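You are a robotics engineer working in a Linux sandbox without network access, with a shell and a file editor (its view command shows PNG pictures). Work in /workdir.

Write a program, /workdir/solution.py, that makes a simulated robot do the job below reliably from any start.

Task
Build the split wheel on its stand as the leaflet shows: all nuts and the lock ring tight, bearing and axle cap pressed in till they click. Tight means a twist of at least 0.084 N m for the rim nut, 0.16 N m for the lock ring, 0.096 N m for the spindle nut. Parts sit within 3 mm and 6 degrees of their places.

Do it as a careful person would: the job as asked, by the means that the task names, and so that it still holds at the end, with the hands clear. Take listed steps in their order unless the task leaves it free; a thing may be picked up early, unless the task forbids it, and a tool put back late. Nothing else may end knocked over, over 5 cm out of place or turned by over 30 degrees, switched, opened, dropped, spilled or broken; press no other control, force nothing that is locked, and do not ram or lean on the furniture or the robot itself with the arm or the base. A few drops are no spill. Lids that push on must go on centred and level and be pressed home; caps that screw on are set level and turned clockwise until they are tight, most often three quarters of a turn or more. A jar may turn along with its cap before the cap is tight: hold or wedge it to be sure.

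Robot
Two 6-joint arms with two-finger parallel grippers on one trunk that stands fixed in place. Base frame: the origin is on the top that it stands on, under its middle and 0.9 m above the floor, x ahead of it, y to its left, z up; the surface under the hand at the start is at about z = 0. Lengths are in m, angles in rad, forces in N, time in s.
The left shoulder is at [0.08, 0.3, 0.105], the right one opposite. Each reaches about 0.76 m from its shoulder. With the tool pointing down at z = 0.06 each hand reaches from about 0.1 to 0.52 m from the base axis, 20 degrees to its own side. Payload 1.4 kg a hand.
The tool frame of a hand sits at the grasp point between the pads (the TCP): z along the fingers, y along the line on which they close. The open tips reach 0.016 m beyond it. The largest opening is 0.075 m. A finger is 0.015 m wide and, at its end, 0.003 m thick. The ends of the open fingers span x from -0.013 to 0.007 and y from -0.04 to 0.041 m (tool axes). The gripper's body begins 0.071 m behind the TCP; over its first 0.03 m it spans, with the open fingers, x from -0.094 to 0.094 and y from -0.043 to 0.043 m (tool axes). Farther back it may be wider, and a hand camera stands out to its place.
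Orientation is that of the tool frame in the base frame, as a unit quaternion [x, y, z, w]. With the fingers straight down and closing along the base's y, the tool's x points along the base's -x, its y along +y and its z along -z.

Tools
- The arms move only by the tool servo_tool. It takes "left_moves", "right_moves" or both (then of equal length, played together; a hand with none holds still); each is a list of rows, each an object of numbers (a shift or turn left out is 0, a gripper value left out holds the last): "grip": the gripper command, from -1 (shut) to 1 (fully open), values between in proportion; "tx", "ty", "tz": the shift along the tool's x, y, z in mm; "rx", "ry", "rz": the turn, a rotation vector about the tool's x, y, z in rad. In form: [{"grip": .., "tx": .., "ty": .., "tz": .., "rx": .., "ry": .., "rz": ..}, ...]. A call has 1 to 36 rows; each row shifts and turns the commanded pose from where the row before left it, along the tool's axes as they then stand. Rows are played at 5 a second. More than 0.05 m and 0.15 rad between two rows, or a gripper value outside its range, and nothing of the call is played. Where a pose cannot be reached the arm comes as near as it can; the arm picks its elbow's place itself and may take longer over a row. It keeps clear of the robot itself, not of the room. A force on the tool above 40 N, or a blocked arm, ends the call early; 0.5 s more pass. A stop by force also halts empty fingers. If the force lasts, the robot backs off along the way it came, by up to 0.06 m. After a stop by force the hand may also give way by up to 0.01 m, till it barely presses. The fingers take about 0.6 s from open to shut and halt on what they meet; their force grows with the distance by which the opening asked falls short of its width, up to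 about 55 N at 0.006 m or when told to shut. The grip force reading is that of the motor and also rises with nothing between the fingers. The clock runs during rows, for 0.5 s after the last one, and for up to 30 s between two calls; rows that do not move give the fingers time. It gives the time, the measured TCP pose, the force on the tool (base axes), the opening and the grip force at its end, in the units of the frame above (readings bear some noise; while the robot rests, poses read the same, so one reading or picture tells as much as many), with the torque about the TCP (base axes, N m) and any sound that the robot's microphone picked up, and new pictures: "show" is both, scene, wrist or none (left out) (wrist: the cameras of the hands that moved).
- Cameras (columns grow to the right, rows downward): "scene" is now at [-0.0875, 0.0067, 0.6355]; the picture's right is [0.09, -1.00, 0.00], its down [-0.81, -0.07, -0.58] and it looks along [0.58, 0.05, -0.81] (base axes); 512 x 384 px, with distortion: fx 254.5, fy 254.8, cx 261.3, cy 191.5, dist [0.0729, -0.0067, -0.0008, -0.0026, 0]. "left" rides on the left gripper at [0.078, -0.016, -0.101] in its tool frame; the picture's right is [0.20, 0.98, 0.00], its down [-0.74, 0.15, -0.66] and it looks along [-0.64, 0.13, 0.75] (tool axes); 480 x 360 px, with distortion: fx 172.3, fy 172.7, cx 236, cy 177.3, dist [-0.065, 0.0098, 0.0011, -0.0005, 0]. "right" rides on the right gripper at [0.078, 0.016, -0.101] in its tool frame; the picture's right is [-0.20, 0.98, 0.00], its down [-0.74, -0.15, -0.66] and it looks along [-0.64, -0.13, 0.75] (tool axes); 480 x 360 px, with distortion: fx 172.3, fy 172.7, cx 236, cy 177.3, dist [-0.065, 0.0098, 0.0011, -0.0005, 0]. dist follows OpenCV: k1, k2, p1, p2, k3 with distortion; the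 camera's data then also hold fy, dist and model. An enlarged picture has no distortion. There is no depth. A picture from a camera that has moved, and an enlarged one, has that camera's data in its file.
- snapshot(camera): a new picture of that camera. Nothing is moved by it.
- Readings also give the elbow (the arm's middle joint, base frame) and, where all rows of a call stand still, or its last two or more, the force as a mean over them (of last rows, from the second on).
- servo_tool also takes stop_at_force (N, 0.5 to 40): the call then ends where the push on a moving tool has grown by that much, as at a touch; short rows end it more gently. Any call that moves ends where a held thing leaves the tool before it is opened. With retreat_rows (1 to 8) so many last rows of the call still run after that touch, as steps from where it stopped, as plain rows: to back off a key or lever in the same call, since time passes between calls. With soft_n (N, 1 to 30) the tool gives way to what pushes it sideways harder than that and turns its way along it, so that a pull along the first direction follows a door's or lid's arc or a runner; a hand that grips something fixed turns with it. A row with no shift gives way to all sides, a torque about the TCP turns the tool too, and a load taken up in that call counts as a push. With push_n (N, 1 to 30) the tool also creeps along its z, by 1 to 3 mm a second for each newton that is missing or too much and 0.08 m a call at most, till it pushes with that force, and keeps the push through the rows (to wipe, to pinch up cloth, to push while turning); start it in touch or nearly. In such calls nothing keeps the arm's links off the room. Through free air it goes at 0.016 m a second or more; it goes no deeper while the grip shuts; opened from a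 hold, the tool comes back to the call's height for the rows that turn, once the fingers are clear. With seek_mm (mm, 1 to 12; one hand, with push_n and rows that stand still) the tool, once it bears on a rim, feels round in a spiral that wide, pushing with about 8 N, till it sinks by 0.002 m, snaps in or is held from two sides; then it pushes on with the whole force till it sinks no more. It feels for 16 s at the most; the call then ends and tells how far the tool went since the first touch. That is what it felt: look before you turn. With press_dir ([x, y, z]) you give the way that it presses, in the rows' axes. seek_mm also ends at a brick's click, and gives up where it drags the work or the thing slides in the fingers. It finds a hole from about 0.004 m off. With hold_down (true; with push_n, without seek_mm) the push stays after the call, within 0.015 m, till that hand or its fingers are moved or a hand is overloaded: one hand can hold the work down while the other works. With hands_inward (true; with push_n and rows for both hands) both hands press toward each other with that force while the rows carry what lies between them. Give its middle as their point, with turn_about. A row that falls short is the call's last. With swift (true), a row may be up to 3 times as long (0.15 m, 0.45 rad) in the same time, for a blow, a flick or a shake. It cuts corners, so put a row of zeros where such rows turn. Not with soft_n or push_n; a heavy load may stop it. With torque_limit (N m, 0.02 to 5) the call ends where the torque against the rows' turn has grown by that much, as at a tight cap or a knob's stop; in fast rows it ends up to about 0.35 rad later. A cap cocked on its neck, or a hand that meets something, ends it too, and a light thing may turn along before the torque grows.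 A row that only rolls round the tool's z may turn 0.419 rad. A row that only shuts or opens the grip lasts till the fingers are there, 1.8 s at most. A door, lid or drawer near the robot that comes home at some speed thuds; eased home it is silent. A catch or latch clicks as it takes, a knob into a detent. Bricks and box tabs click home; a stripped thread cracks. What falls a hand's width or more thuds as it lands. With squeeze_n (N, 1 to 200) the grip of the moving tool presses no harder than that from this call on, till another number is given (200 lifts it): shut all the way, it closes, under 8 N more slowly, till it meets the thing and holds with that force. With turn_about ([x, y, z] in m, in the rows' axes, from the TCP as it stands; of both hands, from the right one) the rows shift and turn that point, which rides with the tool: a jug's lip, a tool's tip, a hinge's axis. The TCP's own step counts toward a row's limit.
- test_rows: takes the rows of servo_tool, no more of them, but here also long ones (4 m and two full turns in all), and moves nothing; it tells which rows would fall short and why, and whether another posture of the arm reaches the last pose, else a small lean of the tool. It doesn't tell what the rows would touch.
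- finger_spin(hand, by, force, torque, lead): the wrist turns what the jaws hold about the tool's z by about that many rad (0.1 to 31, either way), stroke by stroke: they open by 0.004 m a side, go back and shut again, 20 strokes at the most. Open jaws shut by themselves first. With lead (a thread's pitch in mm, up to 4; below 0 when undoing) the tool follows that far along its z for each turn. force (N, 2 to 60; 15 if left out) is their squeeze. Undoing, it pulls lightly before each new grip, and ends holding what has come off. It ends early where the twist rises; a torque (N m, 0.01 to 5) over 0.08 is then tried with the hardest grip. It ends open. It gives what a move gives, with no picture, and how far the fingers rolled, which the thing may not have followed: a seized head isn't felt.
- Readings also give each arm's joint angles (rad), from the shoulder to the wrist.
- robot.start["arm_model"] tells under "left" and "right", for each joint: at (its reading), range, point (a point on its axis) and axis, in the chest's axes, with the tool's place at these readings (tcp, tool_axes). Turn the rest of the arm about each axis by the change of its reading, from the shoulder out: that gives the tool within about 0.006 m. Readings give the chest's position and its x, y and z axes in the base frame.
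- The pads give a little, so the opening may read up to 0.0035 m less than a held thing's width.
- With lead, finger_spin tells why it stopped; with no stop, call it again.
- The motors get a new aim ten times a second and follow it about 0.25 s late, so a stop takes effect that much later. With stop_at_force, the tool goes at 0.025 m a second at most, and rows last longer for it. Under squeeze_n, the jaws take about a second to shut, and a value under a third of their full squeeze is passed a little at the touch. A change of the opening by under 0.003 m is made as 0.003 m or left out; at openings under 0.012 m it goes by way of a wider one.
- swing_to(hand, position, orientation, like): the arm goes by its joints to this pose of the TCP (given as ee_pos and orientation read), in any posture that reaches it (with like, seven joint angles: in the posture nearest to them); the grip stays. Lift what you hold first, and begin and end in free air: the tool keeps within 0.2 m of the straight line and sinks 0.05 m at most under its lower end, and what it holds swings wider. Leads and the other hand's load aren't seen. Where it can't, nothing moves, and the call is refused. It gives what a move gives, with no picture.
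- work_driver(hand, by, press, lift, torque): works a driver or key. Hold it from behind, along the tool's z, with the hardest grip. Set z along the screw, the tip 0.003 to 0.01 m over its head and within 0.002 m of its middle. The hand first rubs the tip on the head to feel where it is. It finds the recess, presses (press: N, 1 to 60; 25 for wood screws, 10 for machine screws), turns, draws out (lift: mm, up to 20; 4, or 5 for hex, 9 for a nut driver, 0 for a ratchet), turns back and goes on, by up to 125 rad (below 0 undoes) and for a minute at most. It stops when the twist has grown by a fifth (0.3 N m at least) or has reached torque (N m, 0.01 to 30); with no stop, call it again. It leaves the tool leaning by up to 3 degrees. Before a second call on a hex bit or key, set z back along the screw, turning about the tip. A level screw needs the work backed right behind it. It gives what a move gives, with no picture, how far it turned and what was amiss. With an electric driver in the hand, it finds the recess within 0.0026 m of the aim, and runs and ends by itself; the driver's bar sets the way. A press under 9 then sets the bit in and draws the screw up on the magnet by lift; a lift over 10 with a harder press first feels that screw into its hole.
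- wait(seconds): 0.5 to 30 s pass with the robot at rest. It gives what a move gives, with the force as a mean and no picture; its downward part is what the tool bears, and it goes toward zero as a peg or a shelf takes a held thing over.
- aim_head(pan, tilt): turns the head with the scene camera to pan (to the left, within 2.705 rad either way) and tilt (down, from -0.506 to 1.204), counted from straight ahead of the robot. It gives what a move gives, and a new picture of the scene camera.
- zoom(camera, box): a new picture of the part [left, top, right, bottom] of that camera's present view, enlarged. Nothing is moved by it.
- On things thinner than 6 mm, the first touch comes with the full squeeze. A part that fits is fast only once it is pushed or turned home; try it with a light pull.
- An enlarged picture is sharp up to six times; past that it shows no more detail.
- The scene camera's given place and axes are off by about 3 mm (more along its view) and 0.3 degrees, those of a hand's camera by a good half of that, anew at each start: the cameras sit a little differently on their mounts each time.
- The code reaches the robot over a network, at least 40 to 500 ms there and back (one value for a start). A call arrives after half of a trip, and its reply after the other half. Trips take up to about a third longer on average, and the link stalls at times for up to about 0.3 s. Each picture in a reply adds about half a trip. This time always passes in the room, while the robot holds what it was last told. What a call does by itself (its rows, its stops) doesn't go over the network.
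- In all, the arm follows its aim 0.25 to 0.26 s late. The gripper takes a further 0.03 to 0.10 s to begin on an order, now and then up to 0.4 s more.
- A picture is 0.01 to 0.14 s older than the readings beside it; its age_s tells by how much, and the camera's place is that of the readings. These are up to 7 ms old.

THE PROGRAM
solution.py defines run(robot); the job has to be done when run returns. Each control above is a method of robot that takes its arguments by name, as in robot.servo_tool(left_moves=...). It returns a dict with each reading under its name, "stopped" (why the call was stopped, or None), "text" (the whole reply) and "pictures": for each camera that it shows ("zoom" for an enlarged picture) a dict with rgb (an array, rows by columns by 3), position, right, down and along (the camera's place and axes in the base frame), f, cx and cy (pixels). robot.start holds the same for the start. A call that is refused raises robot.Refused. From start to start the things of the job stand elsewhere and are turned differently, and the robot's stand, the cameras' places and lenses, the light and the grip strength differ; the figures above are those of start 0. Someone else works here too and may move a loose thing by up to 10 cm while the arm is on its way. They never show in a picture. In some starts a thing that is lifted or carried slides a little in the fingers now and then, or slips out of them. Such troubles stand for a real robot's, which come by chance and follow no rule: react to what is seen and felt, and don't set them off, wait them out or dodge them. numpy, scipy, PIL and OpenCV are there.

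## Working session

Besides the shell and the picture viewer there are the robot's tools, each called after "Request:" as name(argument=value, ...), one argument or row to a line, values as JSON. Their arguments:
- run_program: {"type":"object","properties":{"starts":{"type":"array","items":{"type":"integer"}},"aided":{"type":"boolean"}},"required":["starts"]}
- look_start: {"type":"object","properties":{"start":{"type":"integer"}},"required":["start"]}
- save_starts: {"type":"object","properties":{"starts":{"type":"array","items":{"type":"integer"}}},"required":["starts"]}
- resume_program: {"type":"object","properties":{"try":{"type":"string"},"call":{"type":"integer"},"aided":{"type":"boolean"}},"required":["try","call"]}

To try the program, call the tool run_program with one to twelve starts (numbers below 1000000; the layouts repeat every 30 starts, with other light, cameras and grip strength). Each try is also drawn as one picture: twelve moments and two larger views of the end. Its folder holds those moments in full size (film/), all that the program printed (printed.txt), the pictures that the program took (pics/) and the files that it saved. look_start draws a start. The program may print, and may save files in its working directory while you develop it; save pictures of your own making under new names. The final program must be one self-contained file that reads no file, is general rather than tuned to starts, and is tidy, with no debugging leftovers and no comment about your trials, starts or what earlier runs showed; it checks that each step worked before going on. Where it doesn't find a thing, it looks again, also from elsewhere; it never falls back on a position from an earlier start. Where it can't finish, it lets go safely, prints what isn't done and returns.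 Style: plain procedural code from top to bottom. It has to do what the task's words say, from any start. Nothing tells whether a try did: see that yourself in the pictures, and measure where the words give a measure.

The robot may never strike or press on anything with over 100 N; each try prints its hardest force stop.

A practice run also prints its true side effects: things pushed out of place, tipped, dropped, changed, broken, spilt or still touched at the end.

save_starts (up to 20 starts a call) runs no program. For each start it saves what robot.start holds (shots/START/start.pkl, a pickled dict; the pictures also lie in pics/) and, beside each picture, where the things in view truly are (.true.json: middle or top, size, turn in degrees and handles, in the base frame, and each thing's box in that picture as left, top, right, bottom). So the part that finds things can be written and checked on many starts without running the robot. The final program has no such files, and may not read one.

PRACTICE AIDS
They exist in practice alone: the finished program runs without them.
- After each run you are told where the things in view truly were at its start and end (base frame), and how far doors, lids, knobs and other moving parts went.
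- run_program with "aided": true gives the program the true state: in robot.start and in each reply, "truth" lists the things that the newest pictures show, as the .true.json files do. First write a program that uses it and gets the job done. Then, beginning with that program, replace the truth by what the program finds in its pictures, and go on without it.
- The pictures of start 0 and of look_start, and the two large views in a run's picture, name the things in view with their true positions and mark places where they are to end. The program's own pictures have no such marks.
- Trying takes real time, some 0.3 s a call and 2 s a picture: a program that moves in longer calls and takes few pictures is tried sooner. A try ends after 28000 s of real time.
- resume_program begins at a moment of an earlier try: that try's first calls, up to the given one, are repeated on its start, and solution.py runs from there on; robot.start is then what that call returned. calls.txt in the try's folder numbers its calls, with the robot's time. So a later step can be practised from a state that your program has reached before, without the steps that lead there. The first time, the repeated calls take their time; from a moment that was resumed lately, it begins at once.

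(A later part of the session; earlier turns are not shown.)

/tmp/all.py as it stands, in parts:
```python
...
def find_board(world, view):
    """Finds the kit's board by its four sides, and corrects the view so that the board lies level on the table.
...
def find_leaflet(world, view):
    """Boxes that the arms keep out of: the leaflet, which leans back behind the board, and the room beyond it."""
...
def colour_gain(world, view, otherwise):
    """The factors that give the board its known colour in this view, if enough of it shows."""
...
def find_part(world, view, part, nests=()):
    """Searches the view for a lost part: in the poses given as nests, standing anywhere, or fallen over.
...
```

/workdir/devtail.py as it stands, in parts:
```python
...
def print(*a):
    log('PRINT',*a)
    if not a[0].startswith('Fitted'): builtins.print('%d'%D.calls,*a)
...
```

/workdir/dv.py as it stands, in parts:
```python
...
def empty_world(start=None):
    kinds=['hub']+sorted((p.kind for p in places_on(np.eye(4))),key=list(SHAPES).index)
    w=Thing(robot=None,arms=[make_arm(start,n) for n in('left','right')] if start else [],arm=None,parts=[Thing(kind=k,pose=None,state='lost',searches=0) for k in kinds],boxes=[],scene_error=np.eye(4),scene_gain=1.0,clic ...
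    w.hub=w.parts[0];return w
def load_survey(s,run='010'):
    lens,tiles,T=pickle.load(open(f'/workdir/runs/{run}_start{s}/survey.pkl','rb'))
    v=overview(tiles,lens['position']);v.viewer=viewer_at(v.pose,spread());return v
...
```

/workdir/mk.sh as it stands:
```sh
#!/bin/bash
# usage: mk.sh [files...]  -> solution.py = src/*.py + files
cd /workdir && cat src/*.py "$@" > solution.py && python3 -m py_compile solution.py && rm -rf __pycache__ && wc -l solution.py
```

```bash
cd /workdir && ./mk.sh devtail.py exp3.py && export OMP_NUM_THREADS=1 OPENBLAS_NUM_THREADS=1 && timeout 500 python3 mock.py 6 'JOBS[6]="R w0 n0"' && python3 - <<'E'
import json
t=json.load(open('/workdir/shots/0/pics/000_scene.true.json')) if __import__('os').path.exists('/workdir/shots/0/pics/000_scene.true.json') else None
print(str(t)[:600])
E
ls shots/0 shots/0/pics
```

```text
2100 solution.py
end 108 225.80000000000004
sim time 225.80000000000004 cpu 38.88759756088257
{'time_s': 0.0, 'things': [{'name': 'solid tyre', 'centre': [0.324, 0.294, 0.028], 'size': [0.184, 0.184, 0.037], 'yaw': -90.0, 'tilt': 0, 'foot_top_z': [0.009, 0.046], 'box': [140, 165, 207, 221]}, {'name': 'outer rim', 'centre': [0.352, -0.178, 0.019], 'size': [0.138, 0.138, 0.019], 'yaw': -90.0, 'tilt': 0, 'foot_top_z': [0.009, 0.028], 'box': [313, 178, 362, 218]}, {'name': 'rim washer', 'centre': [0.272, 0.422, 0.019], 'size': [0.017, 0.017, 0.002], 'yaw': -90.0, 'tilt': 0, 'foot_top_z': [0.018, 0.02], 'box': [121, 203, 128, 207]}, {'name': 'rim washer', 'centre': [0.312, 0.422, 0.019], 's
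shots/0:
pics
start.pkl

shots/0/pics:
000_left.json
000_left.png
000_left.true.json
000_right.json
000_right.png
000_right.true.json
000_scene.json
000_scene.png
000_scene.true.json
```

Request:
run_program(
  starts=[0,1,2,3,4,5,6,7,8,9,10,11],
  aided=true,
)

```text
start 0: the program ran to its end; ended at 521 s after 273 calls; force stops 0; side effects: none; picture: runs/011_start0/film.png
truly, at the start (base frame, m): solid tyre middle [0.324, 0.294, 0.028], turned -90.0 degrees; outer rim middle [0.352, -0.178, 0.019], turned -90.0 degrees; rim washer middle [0.272, 0.422, 0.019], turned -90.0 degrees; rim washer middle [0.312, 0.422, 0.019], turned -90.0 degrees; rim washer middle [0.352, 0.422, 0.019], turned -90.0 degrees; disc spacer middle [0.244, -0.01, 0.013], turned -90.0 degrees; brake rotor middle [0.262, -0.279, 0.024], turned -90.0 degrees; spacer tube middle [0.24, -0.158, 0.028], turned -90.0 degrees; axle spacer middle [0.308, -0.07, 0.014], turned -90.0 degrees; wide washer middle [0.23, 0.176, 0.02], turned -90.0 degrees; rim nut middle [0.36, -0.018, 0.014], turned -90.0 degrees; rim nut middle [0.36, -0.062, 0.014], turned -90.0 degrees; rim nut middle [0.402, -0.018, 0.014], turned -90.0 degrees; rim nut middle [0.402, -0.062, 0.014], turned -90.0 degrees; lock ring middle [0.244, -0.08, 0.014], turned -90.0 degrees; hub bearing middle [0.308, -0.022, 0.013], turned -90.0 degrees
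truly, at the end (base frame, m): solid tyre middle [0.297, 0.281, 0.028], turned -90.0 degrees; outer rim middle [0.314, 0.092, 0.069], turned -90.0 degrees; rim washer middle [0.35, 0.127, 0.069], turned -170.0 degrees; rim washer middle [0.279, 0.057, 0.069], turned -164.0 degrees; rim washer middle [0.352, 0.422, 0.019], turned -90.0 degrees; disc spacer middle [0.244, -0.01, 0.013], turned -90.0 degrees; brake rotor middle [0.262, -0.279, 0.024], turned -90.0 degrees; spacer tube middle [0.24, -0.158, 0.028], turned -90.0 degrees; wide washer middle [0.23, 0.176, 0.02], turned -90.0 degrees; rim nut middle [0.36, -0.062, 0.014], turned -90.0 degrees; rim nut middle [0.279, 0.057, 0.078], turned 15.0 degrees; rim nut middle [0.402, -0.062, 0.014], turned -90.0 degrees; lock ring middle [0.244, -0.08, 0.014], turned -90.0 degrees; hub bearing middle [0.308, -0.022, 0.013], turned -90.0 degrees; spindle nut middle [0.219, 0.114, 0.014], turned -90.0 degrees; axle cap middle [0.402, 0.186, 0.016], turned -90.0 degrees
228 Trouble with the rim nut: dev: on top.
^^^^^^^^^^^^^^^^^^^^^^^^
  File "solution.py", line 814, in look
    view = take_picture(world, arm, np.vstack(points), least)
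  File "solution.py", line 754, in take_picture
    reply = ask(world, "zoom", camera=arm.name, box=zoom_box(arm.lens, camera, points, least))
  File "solution.py", line 2099, in ask
    if D.time>LIMIT+90: raise Late()
                        ^^^^^^^^^^^^
<run_path>.Late

end 273 521.0

start 1: the program ran to its end; ended at 520 s after 259 calls; force stops 0; side effects: none; picture: runs/011_start1/film.png
truly, at the start (base frame, m): solid tyre middle [0.324, 0.294, 0.028], turned -90.0 degrees; outer rim middle [0.352, -0.178, 0.019], turned -90.0 degrees; rim washer middle [0.272, 0.422, 0.019], turned -90.0 degrees; rim washer middle [0.312, 0.422, 0.019], turned -90.0 degrees; rim washer middle [0.352, 0.422, 0.019], turned -90.0 degrees; disc spacer middle [0.244, -0.01, 0.013], turned -90.0 degrees; brake rotor middle [0.262, -0.279, 0.024], turned -90.0 degrees; spacer tube middle [0.24, -0.158, 0.028], turned -90.0 degrees; axle spacer middle [0.308, -0.07, 0.014], turned -90.0 degrees; wide washer middle [0.23, 0.176, 0.02], turned -90.0 degrees; rim nut middle [0.36, -0.018, 0.014], turned -90.0 degrees; rim nut middle [0.36, -0.062, 0.014], turned -90.0 degrees; rim nut middle [0.402, -0.018, 0.014], turned -90.0 degrees; rim nut middle [0.402, -0.062, 0.014], turned -90.0 degrees; lock ring middle [0.244, -0.08, 0.014], turned -90.0 degrees; hub bearing middle [0.308, -0.022, 0.013], turned -90.0 degrees
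truly, at the end (base frame, m): solid tyre middle [0.324, 0.294, 0.028], turned -90.0 degrees; outer rim middle [0.315, 0.092, 0.069], turned -90.0 degrees; rim washer middle [0.272, 0.422, 0.019], turned -90.0 degrees; rim washer middle [0.35, 0.057, 0.069], turned -175.0 degrees; rim washer middle [0.278, 0.127, 0.069], turned -91.0 degrees; disc spacer middle [0.244, -0.01, 0.013], turned -90.0 degrees; brake rotor middle [0.262, -0.279, 0.024], turned -90.0 degrees; spacer tube middle [0.24, -0.158, 0.028], turned -90.0 degrees; axle spacer middle [0.308, -0.07, 0.014], turned -90.0 degrees; wide washer middle [0.23, 0.176, 0.02], turned -90.0 degrees; rim nut middle [0.36, -0.018, 0.014], turned -90.0 degrees; rim nut middle [0.279, 0.127, 0.075], turned 91.0 degrees; rim nut middle [0.402, -0.018, 0.014], turned -90.0 degrees; rim nut middle [0.35, 0.057, 0.081], turned -165.0 degrees; lock ring middle [0.244, -0.08, 0.014], turned -90.0 degrees; hub bearing middle [0.308, -0.022, 0.013], turned -90.0 degrees
^^^^^^^^^^^^^^^^^^^^^^^^
  File "solution.py", line 814, in look
    view = take_picture(world, arm, np.vstack(points), least)
  File "solution.py", line 754, in take_picture
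    reply = ask(world, "zoom", camera=arm.name, box=zoom_box(arm.lens, camera, points, least))
  File "solution.py", line 2099, in ask
    if D.time>LIMIT+90: raise Late()
                        ^^^^^^^^^^^^
<run_path>.Late

end 259 520.1

start 2: the program ran to its end; ended at 523 s after 255 calls; force stops 0; side effects: wheel axle nut is still touched; picture: runs/011_start2/film.png
truly, at the start (base frame, m): solid tyre middle [0.324, 0.294, 0.028], turned -90.0 degrees; outer rim middle [0.352, -0.178, 0.019], turned -90.0 degrees; rim washer middle [0.272, 0.422, 0.019], turned -90.0 degrees; rim washer middle [0.312, 0.422, 0.019], turned -90.0 degrees; rim washer middle [0.352, 0.422, 0.019], turned -90.0 degrees; rim washer middle [0.392, 0.422, 0.019], turned -90.0 degrees; disc spacer middle [0.244, -0.01, 0.013], turned -90.0 degrees; brake rotor middle [0.262, -0.279, 0.024], turned -90.0 degrees; spacer tube middle [0.24, -0.158, 0.028], turned -90.0 degrees; axle spacer middle [0.308, -0.07, 0.014], turned -90.0 degrees; wide washer middle [0.23, 0.176, 0.02], turned -90.0 degrees; rim nut middle [0.36, -0.062, 0.014], turned -90.0 degrees; rim nut middle [0.402, -0.018, 0.014], turned -90.0 degrees; rim nut middle [0.402, -0.062, 0.014], turned -90.0 degrees; lock ring middle [0.244, -0.08, 0.014], turned -90.0 degrees; hub bearing middle [0.308, -0.022, 0.013], turned -90.0 degrees
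truly, at the end (base frame, m): solid tyre middle [0.324, 0.294, 0.028], turned -90.0 degrees; outer rim middle [0.352, -0.178, 0.019], turned -90.0 degrees; rim washer middle [0.272, 0.422, 0.019], turned -90.0 degrees; rim washer middle [0.312, 0.422, 0.019], turned -90.0 degrees; rim washer middle [0.352, 0.422, 0.019], turned -90.0 degrees; rim washer middle [0.392, 0.422, 0.019], turned -90.0 degrees; disc spacer middle [0.244, -0.01, 0.013], turned -90.0 degrees; brake rotor middle [0.262, -0.279, 0.024], turned -90.0 degrees; axle spacer middle [0.314, 0.092, 0.11], turned -77.0 degrees; wide washer middle [0.313, 0.092, 0.117], turned -105.0 degrees; rim nut middle [0.402, -0.018, 0.014], turned -90.0 degrees; rim nut middle [0.402, -0.062, 0.014], turned -90.0 degrees; lock ring middle [0.244, -0.08, 0.014], turned -90.0 degrees; hub bearing middle [0.314, 0.092, 0.101], turned -78.0 degrees; spindle nut middle [0.314, 0.092, 0.123], turned 15.0 degrees; axle cap middle [0.402, 0.186, 0.016], turned -90.0 degrees
155 Trouble with the spindle nut: dev: on top.
221 Trouble with the spindle nut: it binds before it is home.
243 Trouble with the spindle nut: it binds before it is home.
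: r=f(*a,**k)
           ~^^^^^^^^
  File "solution.py", line 1729, in swing
    return play(world, arm, aims, opening, swift=pace > 0.145, **options)
  File "solution.py", line 937, in play
    reply = ask(world, "servo_tool", **{arm.name + "_moves": rows}, **options)
  File "solution.py", line 2099, in ask
    if D.time>LIMIT+90: raise Late()
                        ^^^^^^^^^^^^
<run_path>.Late

end 255 523.1

start 3: the program did not end by itself; ended at 13 s after 13 calls; force stops 0; side effects: none; picture: runs/011_start3/film.png
truly, at the start (base frame, m): solid tyre middle [0.324, 0.294, 0.028], turned -90.0 degrees; outer rim middle [0.352, -0.178, 0.019], turned -90.0 degrees; rim washer middle [0.272, 0.422, 0.019], turned -90.0 degrees; rim washer middle [0.312, 0.422, 0.019], turned -90.0 degrees; rim washer middle [0.352, 0.422, 0.019], turned -90.0 degrees; disc spacer middle [0.244, -0.01, 0.013], turned -90.0 degrees; brake rotor middle [0.262, -0.279, 0.024], turned -90.0 degrees; spacer tube middle [0.24, -0.158, 0.028], turned -90.0 degrees; axle spacer middle [0.308, -0.07, 0.014], turned -90.0 degrees; wide washer middle [0.23, 0.176, 0.02], turned -90.0 degrees; rim nut middle [0.36, -0.062, 0.014], turned -90.0 degrees; rim nut middle [0.402, -0.018, 0.014], turned -90.0 degrees; rim nut middle [0.402, -0.062, 0.014], turned -90.0 degrees; lock ring middle [0.244, -0.08, 0.014], turned -90.0 degrees; hub bearing middle [0.308, -0.022, 0.013], turned -90.0 degrees; spindle nut middle [0.219, 0.114, 0.014], turned -90.0 degrees
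truly, at the end (base frame, m): solid tyre middle [0.324, 0.294, 0.028], turned -90.0 degrees; outer rim middle [0.352, -0.178, 0.019], turned -90.0 degrees; rim washer middle [0.272, 0.422, 0.019], turned -90.0 degrees; rim washer middle [0.312, 0.422, 0.019], turned -90.0 degrees; rim washer middle [0.352, 0.422, 0.019], turned -90.0 degrees; rim washer middle [0.392, 0.422, 0.019], turned -90.0 degrees; disc spacer middle [0.244, -0.01, 0.013], turned -90.0 degrees; brake rotor middle [0.262, -0.279, 0.024], turned -90.0 degrees; spacer tube middle [0.24, -0.158, 0.028], turned -90.0 degrees; axle spacer middle [0.308, -0.07, 0.014], turned -90.0 degrees; wide washer middle [0.23, 0.176, 0.02], turned -90.0 degrees; rim nut middle [0.402, -0.018, 0.014], turned -90.0 degrees; lock ring middle [0.244, -0.08, 0.014], turned -90.0 degrees; hub bearing middle [0.308, -0.022, 0.013], turned -90.0 degrees; spindle nut middle [0.219, 0.114, 0.014], turned -90.0 degrees; axle cap middle [0.402, 0.186, 0.016], turned -90.0 degrees

start 4: the program ran to its end; ended at 392 s after 173 calls; force stops 0; side effects: none; picture: runs/011_start4/film.png
truly, at the start (base frame, m): solid tyre middle [0.324, 0.294, 0.028], turned -90.0 degrees; outer rim middle [0.352, -0.178, 0.019], turned -90.0 degrees; rim washer middle [0.272, 0.422, 0.019], turned -90.0 degrees; rim washer middle [0.312, 0.422, 0.019], turned -90.0 degrees; rim washer middle [0.352, 0.422, 0.019], turned -90.0 degrees; rim washer middle [0.392, 0.422, 0.019], turned -90.0 degrees; disc spacer middle [0.244, -0.01, 0.013], turned -90.0 degrees; brake rotor middle [0.262, -0.279, 0.024], turned -90.0 degrees; spacer tube middle [0.24, -0.158, 0.028], turned -90.0 degrees; axle spacer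 middle [0.308, -0.07, 0.014], turned -90.0 degrees; wide washer middle [0.23, 0.176, 0.02], turned -90.0 degrees; rim nut middle [0.36, -0.062, 0.014], turned -90.0 degrees; rim nut middle [0.402, -0.018, 0.014], turned -90.0 degrees; rim nut middle [0.402, -0.062, 0.014], turned -90.0 degrees; lock ring middle [0.244, -0.08, 0.014], turned -90.0 degrees; hub bearing middle [0.308, -0.022, 0.013], turned -90.0 degrees
truly, at the end (base frame, m): solid tyre middle [0.324, 0.294, 0.028], turned -90.0 degrees; outer rim middle [0.314, 0.092, 0.069], turned -91.0 degrees; rim washer middle [0.272, 0.422, 0.019], turned -90.0 degrees; rim washer middle [0.312, 0.422, 0.019], turned -90.0 degrees; rim washer middle [0.352, 0.422, 0.019], turned -90.0 degrees; rim washer middle [0.392, 0.422, 0.019], turned -90.0 degrees; brake rotor middle [0.314, 0.092, 0.091], turned -59.0 degrees; spacer tube middle [0.24, -0.158, 0.028], turned -90.0 degrees; axle spacer middle [0.308, -0.07, 0.014], turned -90.0 degrees; wide washer middle [0.23, 0.176, 0.02], turned -90.0 degrees; rim nut middle [0.36, -0.062, 0.014], turned -90.0 degrees; rim nut middle [0.402, -0.018, 0.014], turned -90.0 degrees; rim nut middle [0.402, -0.062, 0.014], turned -90.0 degrees; lock ring middle [0.314, 0.092, 0.1], turned -37.0 degrees; hub bearing middle [0.308, -0.022, 0.013], turned -90.0 degrees; spindle nut middle [0.219, 0.114, 0.014], turned -90.0 degrees
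154 Trouble with the lock ring: the fingers did not get hold of it.
end 173 392.4

start 5: the program ran to its end; ended at 364 s after 182 calls; force stops 0; side effects: none; picture: runs/011_start5/film.png
truly, at the start (base frame, m): solid tyre middle [0.324, 0.294, 0.028], turned -90.0 degrees; outer rim middle [0.352, -0.178, 0.019], turned -90.0 degrees; rim washer middle [0.272, 0.422, 0.019], turned -90.0 degrees; rim washer middle [0.312, 0.422, 0.019], turned -90.0 degrees; rim washer middle [0.352, 0.422, 0.019], turned -90.0 degrees; disc spacer middle [0.244, -0.01, 0.013], turned -90.0 degrees; brake rotor middle [0.262, -0.279, 0.024], turned -90.0 degrees; spacer tube middle [0.24, -0.158, 0.028], turned -90.0 degrees; axle spacer middle [0.308, -0.07, 0.014], turned -90.0 degrees; wide washer middle [0.23, 0.176, 0.02], turned -90.0 degrees; rim nut middle [0.36, -0.062, 0.014], turned -90.0 degrees; rim nut middle [0.402, -0.018, 0.014], turned -90.0 degrees; rim nut middle [0.402, -0.062, 0.014], turned -90.0 degrees; lock ring middle [0.244, -0.08, 0.014], turned -90.0 degrees; hub bearing middle [0.308, -0.022, 0.013], turned -90.0 degrees; spindle nut middle [0.219, 0.114, 0.014], turned -90.0 degrees
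truly, at the end (base frame, m): solid tyre middle [0.314, 0.093, 0.047], turned -121.0 degrees; outer rim middle [0.314, 0.093, 0.069], turned -90.0 degrees; rim washer middle [0.278, 0.057, 0.069], turned -165.0 degrees; rim washer middle [0.278, 0.128, 0.069], turned -90.0 degrees; rim washer middle [0.349, 0.057, 0.069], turned -165.0 degrees; disc spacer middle [0.244, -0.01, 0.013], turned -90.0 degrees; brake rotor middle [0.262, -0.279, 0.024], turned -90.0 degrees; spacer tube middle [0.24, -0.158, 0.028], turned -90.0 degrees; axle spacer middle [0.308, -0.07, 0.014], turned -90.0 degrees; wide washer middle [0.23, 0.176, 0.02], turned -90.0 degrees; rim nut middle [0.36, -0.018, 0.014], turned -90.0 degrees; rim nut middle [0.402, -0.018, 0.014], turned -90.0 degrees; lock ring middle [0.244, -0.08, 0.014], turned -90.0 degrees; hub bearing middle [0.308, -0.022, 0.013], turned -90.0 degrees; spindle nut middle [0.219, 0.114, 0.014], turned -90.0 degrees; axle cap middle [0.402, 0.186, 0.016], turned -90.0 degrees
80 Trouble with the rim washer: its place can't be reached with this grip.
81 Trouble with the rim washer: its place can't be reached with this grip.
end 182 364.3

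start 6: the program ran to its end; ended at 528 s after 180 calls; force stops 0; side effects: none; picture: runs/011_start6/film.png
truly, at the start (base frame, m): solid tyre middle [0.324, 0.294, 0.028], turned -90.0 degrees; outer rim middle [0.352, -0.178, 0.019], turned -90.0 degrees; rim washer middle [0.272, 0.422, 0.019], turned -90.0 degrees; rim washer middle [0.312, 0.422, 0.019], turned -90.0 degrees; rim washer middle [0.352, 0.422, 0.019], turned -90.0 degrees; rim washer middle [0.392, 0.422, 0.019], turned -90.0 degrees; disc spacer middle [0.244, -0.01, 0.013], turned -90.0 degrees; brake rotor middle [0.262, -0.279, 0.024], turned -90.0 degrees; spacer tube middle [0.24, -0.158, 0.028], turned -90.0 degrees; axle spacer middle [0.308, -0.07, 0.014], turned -90.0 degrees; wide washer middle [0.23, 0.176, 0.02], turned -90.0 degrees; rim nut middle [0.36, -0.018, 0.014], turned -90.0 degrees; rim nut middle [0.36, -0.062, 0.014], turned -90.0 degrees; rim nut middle [0.402, -0.018, 0.014], turned -90.0 degrees; rim nut middle [0.402, -0.062, 0.014], turned -90.0 degrees; lock ring middle [0.244, -0.08, 0.014], turned -90.0 degrees
truly, at the end (base frame, m): solid tyre middle [0.324, 0.294, 0.028], turned -90.0 degrees; outer rim middle [0.352, -0.178, 0.019], turned -90.0 degrees; rim washer middle [0.272, 0.422, 0.019], turned -90.0 degrees; rim washer middle [0.312, 0.422, 0.019], turned -90.0 degrees; rim washer middle [0.352, 0.422, 0.019], turned -90.0 degrees; rim washer middle [0.392, 0.422, 0.019], turned -90.0 degrees; disc spacer middle [0.244, -0.01, 0.013], turned -90.0 degrees; brake rotor middle [0.262, -0.279, 0.024], turned -90.0 degrees; spacer tube middle [0.249, -0.114, 0.022], turned 12.0 degrees; axle spacer middle [0.308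, -0.07, 0.014], turned -90.0 degrees; wide washer middle [0.23, 0.176, 0.02], turned -90.0 degrees; rim nut middle [0.394, -0.027, 0.014], turned 14.0 degrees; rim nut middle [0.402, -0.062, 0.014], turned -90.0 degrees; lock ring middle [0.244, -0.08, 0.014], turned -90.0 degrees; hub bearing middle [0.308, -0.022, 0.013], turned -90.0 degrees; spindle nut middle [0.219, 0.114, 0.014], turned -90.0 degrees
104 Trouble with the spacer tube: it is not where it was.
147 Trouble with the spacer tube: it is not where it was.
~~^^^^^^^^^^^^^^^^^^^^^^^^^^^^^^^^^^^^^^^^^^^^^^^^^^^^^^^^^^^^^^^
  File "solution.py", line 952, in follow
    stop = play(world, arm, aims, opening)
  File "solution.py", line 937, in play
    reply = ask(world, "servo_tool", **{arm.name + "_moves": rows}, **options)
  File "solution.py", line 2099, in ask
    if D.time>LIMIT+90: raise Late()
                        ^^^^^^^^^^^^
<run_path>.Late

end 180 528.0

start 7: the program did not end by itself; ended at 16 s after 13 calls; force stops 0; side effects: none; picture: runs/011_start7/film.png
truly, at the start (base frame, m): solid tyre middle [0.324, 0.294, 0.028], turned -90.0 degrees; outer rim middle [0.352, -0.178, 0.019], turned -90.0 degrees; rim washer middle [0.272, 0.422, 0.019], turned -90.0 degrees; rim washer middle [0.312, 0.422, 0.019], turned -90.0 degrees; rim washer middle [0.352, 0.422, 0.019], turned -90.0 degrees; rim washer middle [0.392, 0.422, 0.019], turned -90.0 degrees; disc spacer middle [0.244, -0.01, 0.013], turned -90.0 degrees; brake rotor middle [0.262, -0.279, 0.024], turned -90.0 degrees; spacer tube middle [0.24, -0.158, 0.028], turned -90.0 degrees; axle spacer middle [0.308, -0.07, 0.014], turned -90.0 degrees; wide washer middle [0.23, 0.176, 0.02], turned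 -90.0 degrees; rim nut middle [0.36, -0.018, 0.014], turned -90.0 degrees; rim nut middle [0.36, -0.062, 0.014], turned -90.0 degrees; rim nut middle [0.402, -0.018, 0.014], turned -90.0 degrees; rim nut middle [0.402, -0.062, 0.014], turned -90.0 degrees; lock ring middle [0.244, -0.08, 0.014], turned -90.0 degrees
truly, at the end (base frame, m): solid tyre middle [0.324, 0.294, 0.028], turned -90.0 degrees; outer rim middle [0.352, -0.178, 0.019], turned -90.0 degrees; rim washer middle [0.272, 0.422, 0.019], turned -90.0 degrees; rim washer middle [0.312, 0.422, 0.019], turned -90.0 degrees; rim washer middle [0.352, 0.422, 0.019], turned -90.0 degrees; rim washer middle [0.392, 0.422, 0.019], turned -90.0 degrees; disc spacer middle [0.244, -0.01, 0.013], turned -90.0 degrees; brake rotor middle [0.262, -0.279, 0.024], turned -90.0 degrees; spacer tube middle [0.24, -0.158, 0.028], turned -90.0 degrees; axle spacer middle [0.308, -0.07, 0.014], turned -90.0 degrees; wide washer middle [0.23, 0.176, 0.02], turned -90.0 degrees; rim nut middle [0.402, -0.018, 0.014], turned -90.0 degrees; rim nut middle [0.402, -0.062, 0.014], turned -90.0 degrees; lock ring middle [0.244, -0.08, 0.014], turned -90.0 degrees; hub bearing middle [0.308, -0.022, 0.013], turned -90.0 degrees; spindle nut middle [0.219, 0.114, 0.014], turned -90.0 degrees

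start 8: the program ran to its end; ended at 96 s after 33 calls; force stops 0; side effects: wheel axle cap is still touched; picture: runs/011_start8/film.png
truly, at the start (base frame, m): solid tyre middle [0.324, 0.294, 0.028], turned -90.0 degrees; outer rim middle [0.352, -0.178, 0.019], turned -90.0 degrees; rim washer middle [0.272, 0.422, 0.019], turned -90.0 degrees; rim washer middle [0.312, 0.422, 0.019], turned -90.0 degrees; rim washer middle [0.352, 0.422, 0.019], turned -90.0 degrees; disc spacer middle [0.244, -0.01, 0.013], turned -90.0 degrees; brake rotor middle [0.262, -0.279, 0.024], turned -90.0 degrees; spacer tube middle [0.24, -0.158, 0.028], turned -90.0 degrees; axle spacer middle [0.308, -0.07, 0.014], turned -90.0 degrees; wide washer middle [0.23, 0.176, 0.02], turned -90.0 degrees; rim nut middle [0.36, -0.062, 0.014], turned -90.0 degrees; rim nut middle [0.402, -0.018, 0.014], turned -90.0 degrees; rim nut middle [0.402, -0.062, 0.014], turned -90.0 degrees; lock ring middle [0.244, -0.08, 0.014], turned -90.0 degrees; hub bearing middle [0.308, -0.022, 0.013], turned -90.0 degrees; spindle nut middle [0.219, 0.114, 0.014], turned -90.0 degrees
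truly, at the end (base frame, m): solid tyre middle [0.324, 0.294, 0.028], turned -90.0 degrees; outer rim middle [0.352, -0.178, 0.019], turned -90.0 degrees; rim washer middle [0.272, 0.422, 0.019], turned -90.0 degrees; rim washer middle [0.312, 0.422, 0.019], turned -90.0 degrees; rim washer middle [0.352, 0.422, 0.019], turned -90.0 degrees; disc spacer middle [0.244, -0.01, 0.013], turned -90.0 degrees; brake rotor middle [0.262, -0.279, 0.024], turned -90.0 degrees; spacer tube middle [0.24, -0.158, 0.028], turned -90.0 degrees; axle spacer middle [0.308, -0.07, 0.014], turned -90.0 degrees; wide washer middle [0.23, 0.176, 0.02], turned -90.0 degrees; rim nut middle [0.402, -0.018, 0.014], turned -90.0 degrees; lock ring middle [0.244, -0.08, 0.014], turned -90.0 degrees; hub bearing middle [0.308, -0.022, 0.013], turned -90.0 degrees; spindle nut middle [0.219, 0.114, 0.014], turned -90.0 degrees; axle cap middle [0.25, 0.376, 0.108], turned -63.0 degrees; wheel hub bearing middle [0.26, -0.56, 0.041], slid to 0.0 (shut 0.0, open 0.007)
truly, parts that move: wheel hub bearing slides from 0 (shut) to 7 (open) mm: 0 at the start, 0 to 0 on the way, 0 at the end
27 Job fC:55 failed: there is no free way for the arm
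28 Trouble with the left hand: the pose was out of reach.
30 Trouble with the left hand: the pose was out of reach.
32 Trouble with the left hand: the pose was out of reach.
end 33 96.1

start 9: the program ran to its end; ended at 261 s after 132 calls; force stops 0; side effects: none; picture: runs/011_start9/film.png
truly, at the start (base frame, m): solid tyre middle [0.324, 0.294, 0.028], turned -90.0 degrees; outer rim middle [0.352, -0.178, 0.019], turned -90.0 degrees; rim washer middle [0.272, 0.422, 0.019], turned -90.0 degrees; rim washer middle [0.312, 0.422, 0.019], turned -90.0 degrees; rim washer middle [0.352, 0.422, 0.019], turned -90.0 degrees; rim washer middle [0.392, 0.422, 0.019], turned -90.0 degrees; disc spacer middle [0.244, -0.01, 0.013], turned -90.0 degrees; brake rotor middle [0.262, -0.279, 0.024], turned -90.0 degrees; spacer tube middle [0.24, -0.158, 0.028], turned -90.0 degrees; axle spacer middle [0.308, -0.07, 0.014], turned -90.0 degrees; wide washer middle [0.23, 0.176, 0.02], turned -90.0 degrees; rim nut middle [0.36, -0.018, 0.014], turned -90.0 degrees; rim nut middle [0.36, -0.062, 0.014], turned -90.0 degrees; rim nut middle [0.402, -0.018, 0.014], turned -90.0 degrees; rim nut middle [0.402, -0.062, 0.014], turned -90.0 degrees; lock ring middle [0.244, -0.08, 0.014], turned -90.0 degrees
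truly, at the end (base frame, m): solid tyre middle [0.324, 0.294, 0.028], turned -90.0 degrees; outer rim middle [0.314, 0.092, 0.069], turned -91.0 degrees; rim washer middle [0.272, 0.422, 0.019], turned -90.0 degrees; rim washer middle [0.312, 0.422, 0.019], turned -90.0 degrees; rim washer middle [0.352, 0.422, 0.019], turned -90.0 degrees; rim washer middle [0.392, 0.422, 0.019], turned -90.0 degrees; disc spacer middle [0.314, 0.092, 0.082], turned -61.0 degrees; brake rotor middle [0.313, 0.092, 0.091], turned -61.0 degrees; spacer tube middle [0.24, -0.158, 0.028], turned -90.0 degrees; axle spacer middle [0.308, -0.07, 0.014], turned -90.0 degrees; wide washer middle [0.23, 0.176, 0.02], turned -90.0 degrees; rim nut middle [0.402, -0.018, 0.014], turned -90.0 degrees; rim nut middle [0.402, -0.062, 0.014], turned -90.0 degrees; lock ring middle [0.244, -0.08, 0.014], turned -90.0 degrees; hub bearing middle [0.308, -0.022, 0.013], turned -90.0 degrees; spindle nut middle [0.219, 0.114, 0.014], turned -90.0 degrees
end 132 261.1

start 10: the program ran to its end; ended at 451 s after 252 calls; force stops 0; side effects: none; picture: runs/011_start10/film.png
truly, at the start (base frame, m): solid tyre middle [0.324, 0.294, 0.028], turned -90.0 degrees; outer rim middle [0.352, -0.178, 0.019], turned -90.0 degrees; rim washer middle [0.272, 0.422, 0.019], turned -90.0 degrees; rim washer middle [0.312, 0.422, 0.019], turned -90.0 degrees; rim washer middle [0.352, 0.422, 0.019], turned -90.0 degrees; rim washer middle [0.392, 0.422, 0.019], turned -90.0 degrees; disc spacer middle [0.244, -0.01, 0.013], turned -90.0 degrees; brake rotor middle [0.262, -0.279, 0.024], turned -90.0 degrees; spacer tube middle [0.24, -0.158, 0.028], turned -90.0 degrees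; wide washer middle [0.23, 0.176, 0.02], turned -90.0 degrees; rim nut middle [0.36, -0.018, 0.014], turned -90.0 degrees; rim nut middle [0.36, -0.062, 0.014], turned -90.0 degrees; rim nut middle [0.402, -0.018, 0.014], turned -90.0 degrees; rim nut middle [0.402, -0.062, 0.014], turned -90.0 degrees; lock ring middle [0.244, -0.08, 0.014], turned -90.0 degrees; hub bearing middle [0.308, -0.022, 0.013], turned -90.0 degrees
truly, at the end (base frame, m): solid tyre middle [0.324, 0.295, 0.028], turned -90.0 degrees; outer rim middle [0.315, 0.093, 0.069], turned -90.0 degrees; rim washer middle [0.272, 0.423, 0.019], turned -90.0 degrees; rim washer middle [0.312, 0.423, 0.019], turned -90.0 degrees; rim washer middle [0.352, 0.423, 0.019], turned -90.0 degrees; rim washer middle [0.392, 0.423, 0.019], turned -90.0 degrees; disc spacer middle [0.315, 0.093, 0.082], turned -90.0 degrees; brake rotor middle [0.262, -0.278, 0.024], turned -90.0 degrees; axle spacer middle [0.308, -0.069, 0.014], turned -90.0 degrees; wide washer middle [0.23, 0.177, 0.02], turned -90.0 degrees; rim nut middle [0.402, -0.017, 0.014], turned -90.0 degrees; rim nut middle [0.402, -0.061, 0.014], turned -90.0 degrees; lock ring middle [0.244, -0.079, 0.014], turned -90.0 degrees; hub bearing middle [0.315, 0.093, 0.102], turned -91.0 degrees; spindle nut middle [0.219, 0.115, 0.014], turned -90.0 degrees; axle cap middle [0.402, 0.187, 0.016], turned -90.0 degrees
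71 Trouble with the spacer tube: the pose was out of reach.
133 Trouble with the hub bearing: it did not click.
158 Trouble with the hub bearing: it did not click.
179 Trouble with the hub bearing: it did not click.
200 Trouble with the hub bearing: it did not click.
225 Trouble with the hub bearing: it did not click.
248 Trouble with the hub bearing: it did not click.
250 Job B failed: the hub bearing could not be fitted
end 252 451.3

start 11: the program did not end by itself; ended at 15 s after 13 calls; force stops 0; side effects: none; picture: runs/011_start11/film.png
truly, at the start (base frame, m): solid tyre middle [0.324, 0.294, 0.028], turned -90.0 degrees; outer rim middle [0.352, -0.178, 0.019], turned -90.0 degrees; rim washer middle [0.272, 0.422, 0.019], turned -90.0 degrees; rim washer middle [0.312, 0.422, 0.019], turned -90.0 degrees; rim washer middle [0.352, 0.422, 0.019], turned -90.0 degrees; disc spacer middle [0.244, -0.01, 0.013], turned -90.0 degrees; brake rotor middle [0.262, -0.279, 0.024], turned -90.0 degrees; spacer tube middle [0.24, -0.158, 0.028], turned -90.0 degrees; axle spacer middle [0.308, -0.07, 0.014], turned -90.0 degrees; wide washer middle [0.23, 0.176, 0.02], turned -90.0 degrees; rim nut middle [0.36, -0.018, 0.014], turned -90.0 degrees; rim nut middle [0.36, -0.062, 0.014], turned -90.0 degrees; rim nut middle [0.402, -0.018, 0.014], turned -90.0 degrees; rim nut middle [0.402, -0.062, 0.014], turned -90.0 degrees; lock ring middle [0.244, -0.08, 0.014], turned -90.0 degrees; hub bearing middle [0.308, -0.022, 0.013], turned -90.0 degrees
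truly, at the end (base frame, m): solid tyre middle [0.324, 0.294, 0.028], turned -90.0 degrees; outer rim middle [0.352, -0.178, 0.019], turned -90.0 degrees; rim washer middle [0.272, 0.422, 0.019], turned -90.0 degrees; rim washer middle [0.312, 0.422, 0.019], turned -90.0 degrees; rim washer middle [0.352, 0.422, 0.019], turned -90.0 degrees; rim washer middle [0.392, 0.422, 0.019], turned -90.0 degrees; disc spacer middle [0.244, -0.01, 0.013], turned -90.0 degrees; brake rotor middle [0.262, -0.279, 0.024], turned -90.0 degrees; spacer tube middle [0.24, -0.158, 0.028], turned -90.0 degrees; axle spacer middle [0.308, -0.07, 0.014], turned -90.0 degrees; wide washer middle [0.23, 0.176, 0.02], turned -90.0 degrees; rim nut middle [0.36, -0.018, 0.014], turned -90.0 degrees; rim nut middle [0.36, -0.062, 0.014], turned -90.0 degrees; rim nut middle [0.402, -0.018, 0.014], turned -90.0 degrees; rim nut middle [0.402, -0.062, 0.014], turned -90.0 degrees; lock ring middle [0.244, -0.08, 0.014], turned -90.0 degrees
```

```bash
cd /workdir; for s in 3 7 11; do echo == $s; ls runs/011_start$s; cat runs/011_start$s/printed.txt; tail -4 runs/011_start$s/log.txt | cut -c1-200; tail -2 runs/011_start$s/calls.txt; done; for s in 0 1 2 4 5 6 8 9 10; do grep -h "find_board" runs/011_start$s/log.txt; sed -n '13,14p' runs/011_start$s/calls.txt; done; free -m; nproc; cat /sys/fs/cgroup/memory.max /sys/fs/cgroup/memory.events 2>/dev/null
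```

```text
== 3
calls.txt
film
film.png
log.txt
pics
printed.txt
s0013.jpg
s0013.pkl
solution.py
  13   10.2 find rim nut [402.3 -54.0 9.0] yaw -2 lean 0 TRUTH [402.0 -62.0 14.0] t0 y-90.0 0.7s
  13   10.2 find rim nut [360.0 -54.1 9.0] yaw -3 lean 0 TRUTH [360.0 -62.0 14.0] t0 y-90.0 0.7s
  13   10.2 find hub bearing [308.1 -14.2 9.0] yaw -0 lean 0 TRUTH [308.0 -22.0 13.0] t0 y-90.0 1.0s
  13   10.2 find lock ring [244.1 -72.3 9.0] yaw 6 lean 0 TRUTH [244.0 -80.0 14.0] t0 y-90.0 0.8s
12 12.4 s zoom
13 12.7 s zoom
== 7
calls.txt
film
film.png
log.txt
pics
printed.txt
s0013.jpg
s0013.pkl
solution.py
  13   10.4 find rim nut [360.3 -15.9 9.0] yaw -0 lean 0 TRUTH [402.0 -18.0 14.0] t0 y-90.0 0.6s
  13   10.4 find hub bearing [308.3 -20.2 9.0] yaw -0 lean 0 TRUTH [308.0 -22.0 13.0] t0 y-90.0 0.7s
  13   10.4 find lock ring [244.6 -78.5 9.0] yaw -5 lean 0 TRUTH [244.0 -80.0 14.0] t0 y-90.0 0.9s
  13   10.4 find spindle nut [218.6 115.3 9.0] yaw 1 lean 0 TRUTH  1.3s
12 14.9 s zoom
13 15.3 s zoom
== 11
calls.txt
film
film.png
log.txt
pics
printed.txt
s0013.jpg
s0013.pkl
solution.py
  13   10.5 find rim nut [360.1 -17.5 9.0] yaw -0 lean 0 TRUTH [360.0 -18.0 14.0] t0 y-90.0 0.8s
  13   10.5 find rim nut [402.2 -17.5 9.0] yaw -1 lean 0 TRUTH [402.0 -18.0 14.0] t0 y-90.0 0.8s
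  13   10.5 find hub bearing [308.1 -21.6 9.0] yaw -0 lean 0 TRUTH  1.0s
  13   10.5 find lock ring [244.0 -79.5 9.0] yaw 6 lean 0 TRUTH [244.0 -80.0 14.0] t0 y-90.0 3.8s
12 14.2 s zoom
13 14.6 s zoom
  13   10.6 =find_board  -> True  6.8s
13 12.1 s zoom
14 42.3 s zoom
  13   10.0 =find_board  -> True  6.8s
13 11.9 s zoom
14 42.1 s zoom
  13   10.3 =find_board  -> True  9.5s
13 13.6 s zoom
14 43.9 s zoom
  13   10.5 =find_board  -> True  6.9s
13 15.3 s zoom
14 44.7 s zoom
  13   10.8 =find_board  -> True  7.1s
13 13.8 s zoom
14 44.0 s zoom
  13    9.8 =find_board  -> True  7.8s
13 11.7 s zoom
14 41.9 s zoom
  13   10.9 =find_board  -> True  7.0s
13 16.6 s zoom
14 47.2 s zoom
  13    9.7 =find_board  -> True  7.1s
13 11.1 s zoom
14 41.2 s zoom
  13   10.1 =find_board  -> True  6.6s
13 12.8 s zoom
14 43.0 s zoom
               total        used        free      shared  buff/cache   available
Mem:            3984         363        3169          13         675        3620
Swap:              0           0           0
2
```

```bash
cd /workdir && (dmesg 2>/dev/null | grep -i -E "oom|killed" | tail -5); cat > /tmp/mem.py <<'E'
import resource
exec(open('/workdir/dv.py').read())
def m(t): print(t,resource.getrusage(0).ru_maxrss//1024,'MB','%.1fs'%time.process_time())
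m('import');v=load_survey(3);m('overview');w=empty_world();find_board(w,v);m('board');w.boxes=find_leaflet(w,v);w.leaflet=w.boxes[0];v.gain=colour_gain(w,v,1.0);m('leaflet')
for p in w.parts[:]: find_part(w,v,p);m(p.kind)
E
python3 /tmp/mem.py
```

```text
import 81 MB 0.6s
overview 204 MB 1.4s
board 415 MB 4.6s
leaflet 415 MB 4.6s
hub 421 MB 5.3s
tyre 456 MB 5.8s
outer rim 456 MB 6.2s
brake rotor 475 MB 7.6s
disc spacer 475 MB 7.9s
axle spacer 508 MB 8.4s
spacer tube 561 MB 9.1s
axle cap 613 MB 9.7s
rim nut 666 MB 10.4s
rim nut 718 MB 11.1s
rim nut 718 MB 11.7s
rim nut 718 MB 12.4s
hub bearing 718 MB 13.0s
lock ring 770 MB 13.6s
spindle nut 901 MB 14.7s
wide washer 901 MB 15.5s
rim washer 901 MB 16.4s
rim washer 901 MB 17.4s
rim washer 901 MB 18.5s
rim washer 901 MB 20.2s
```

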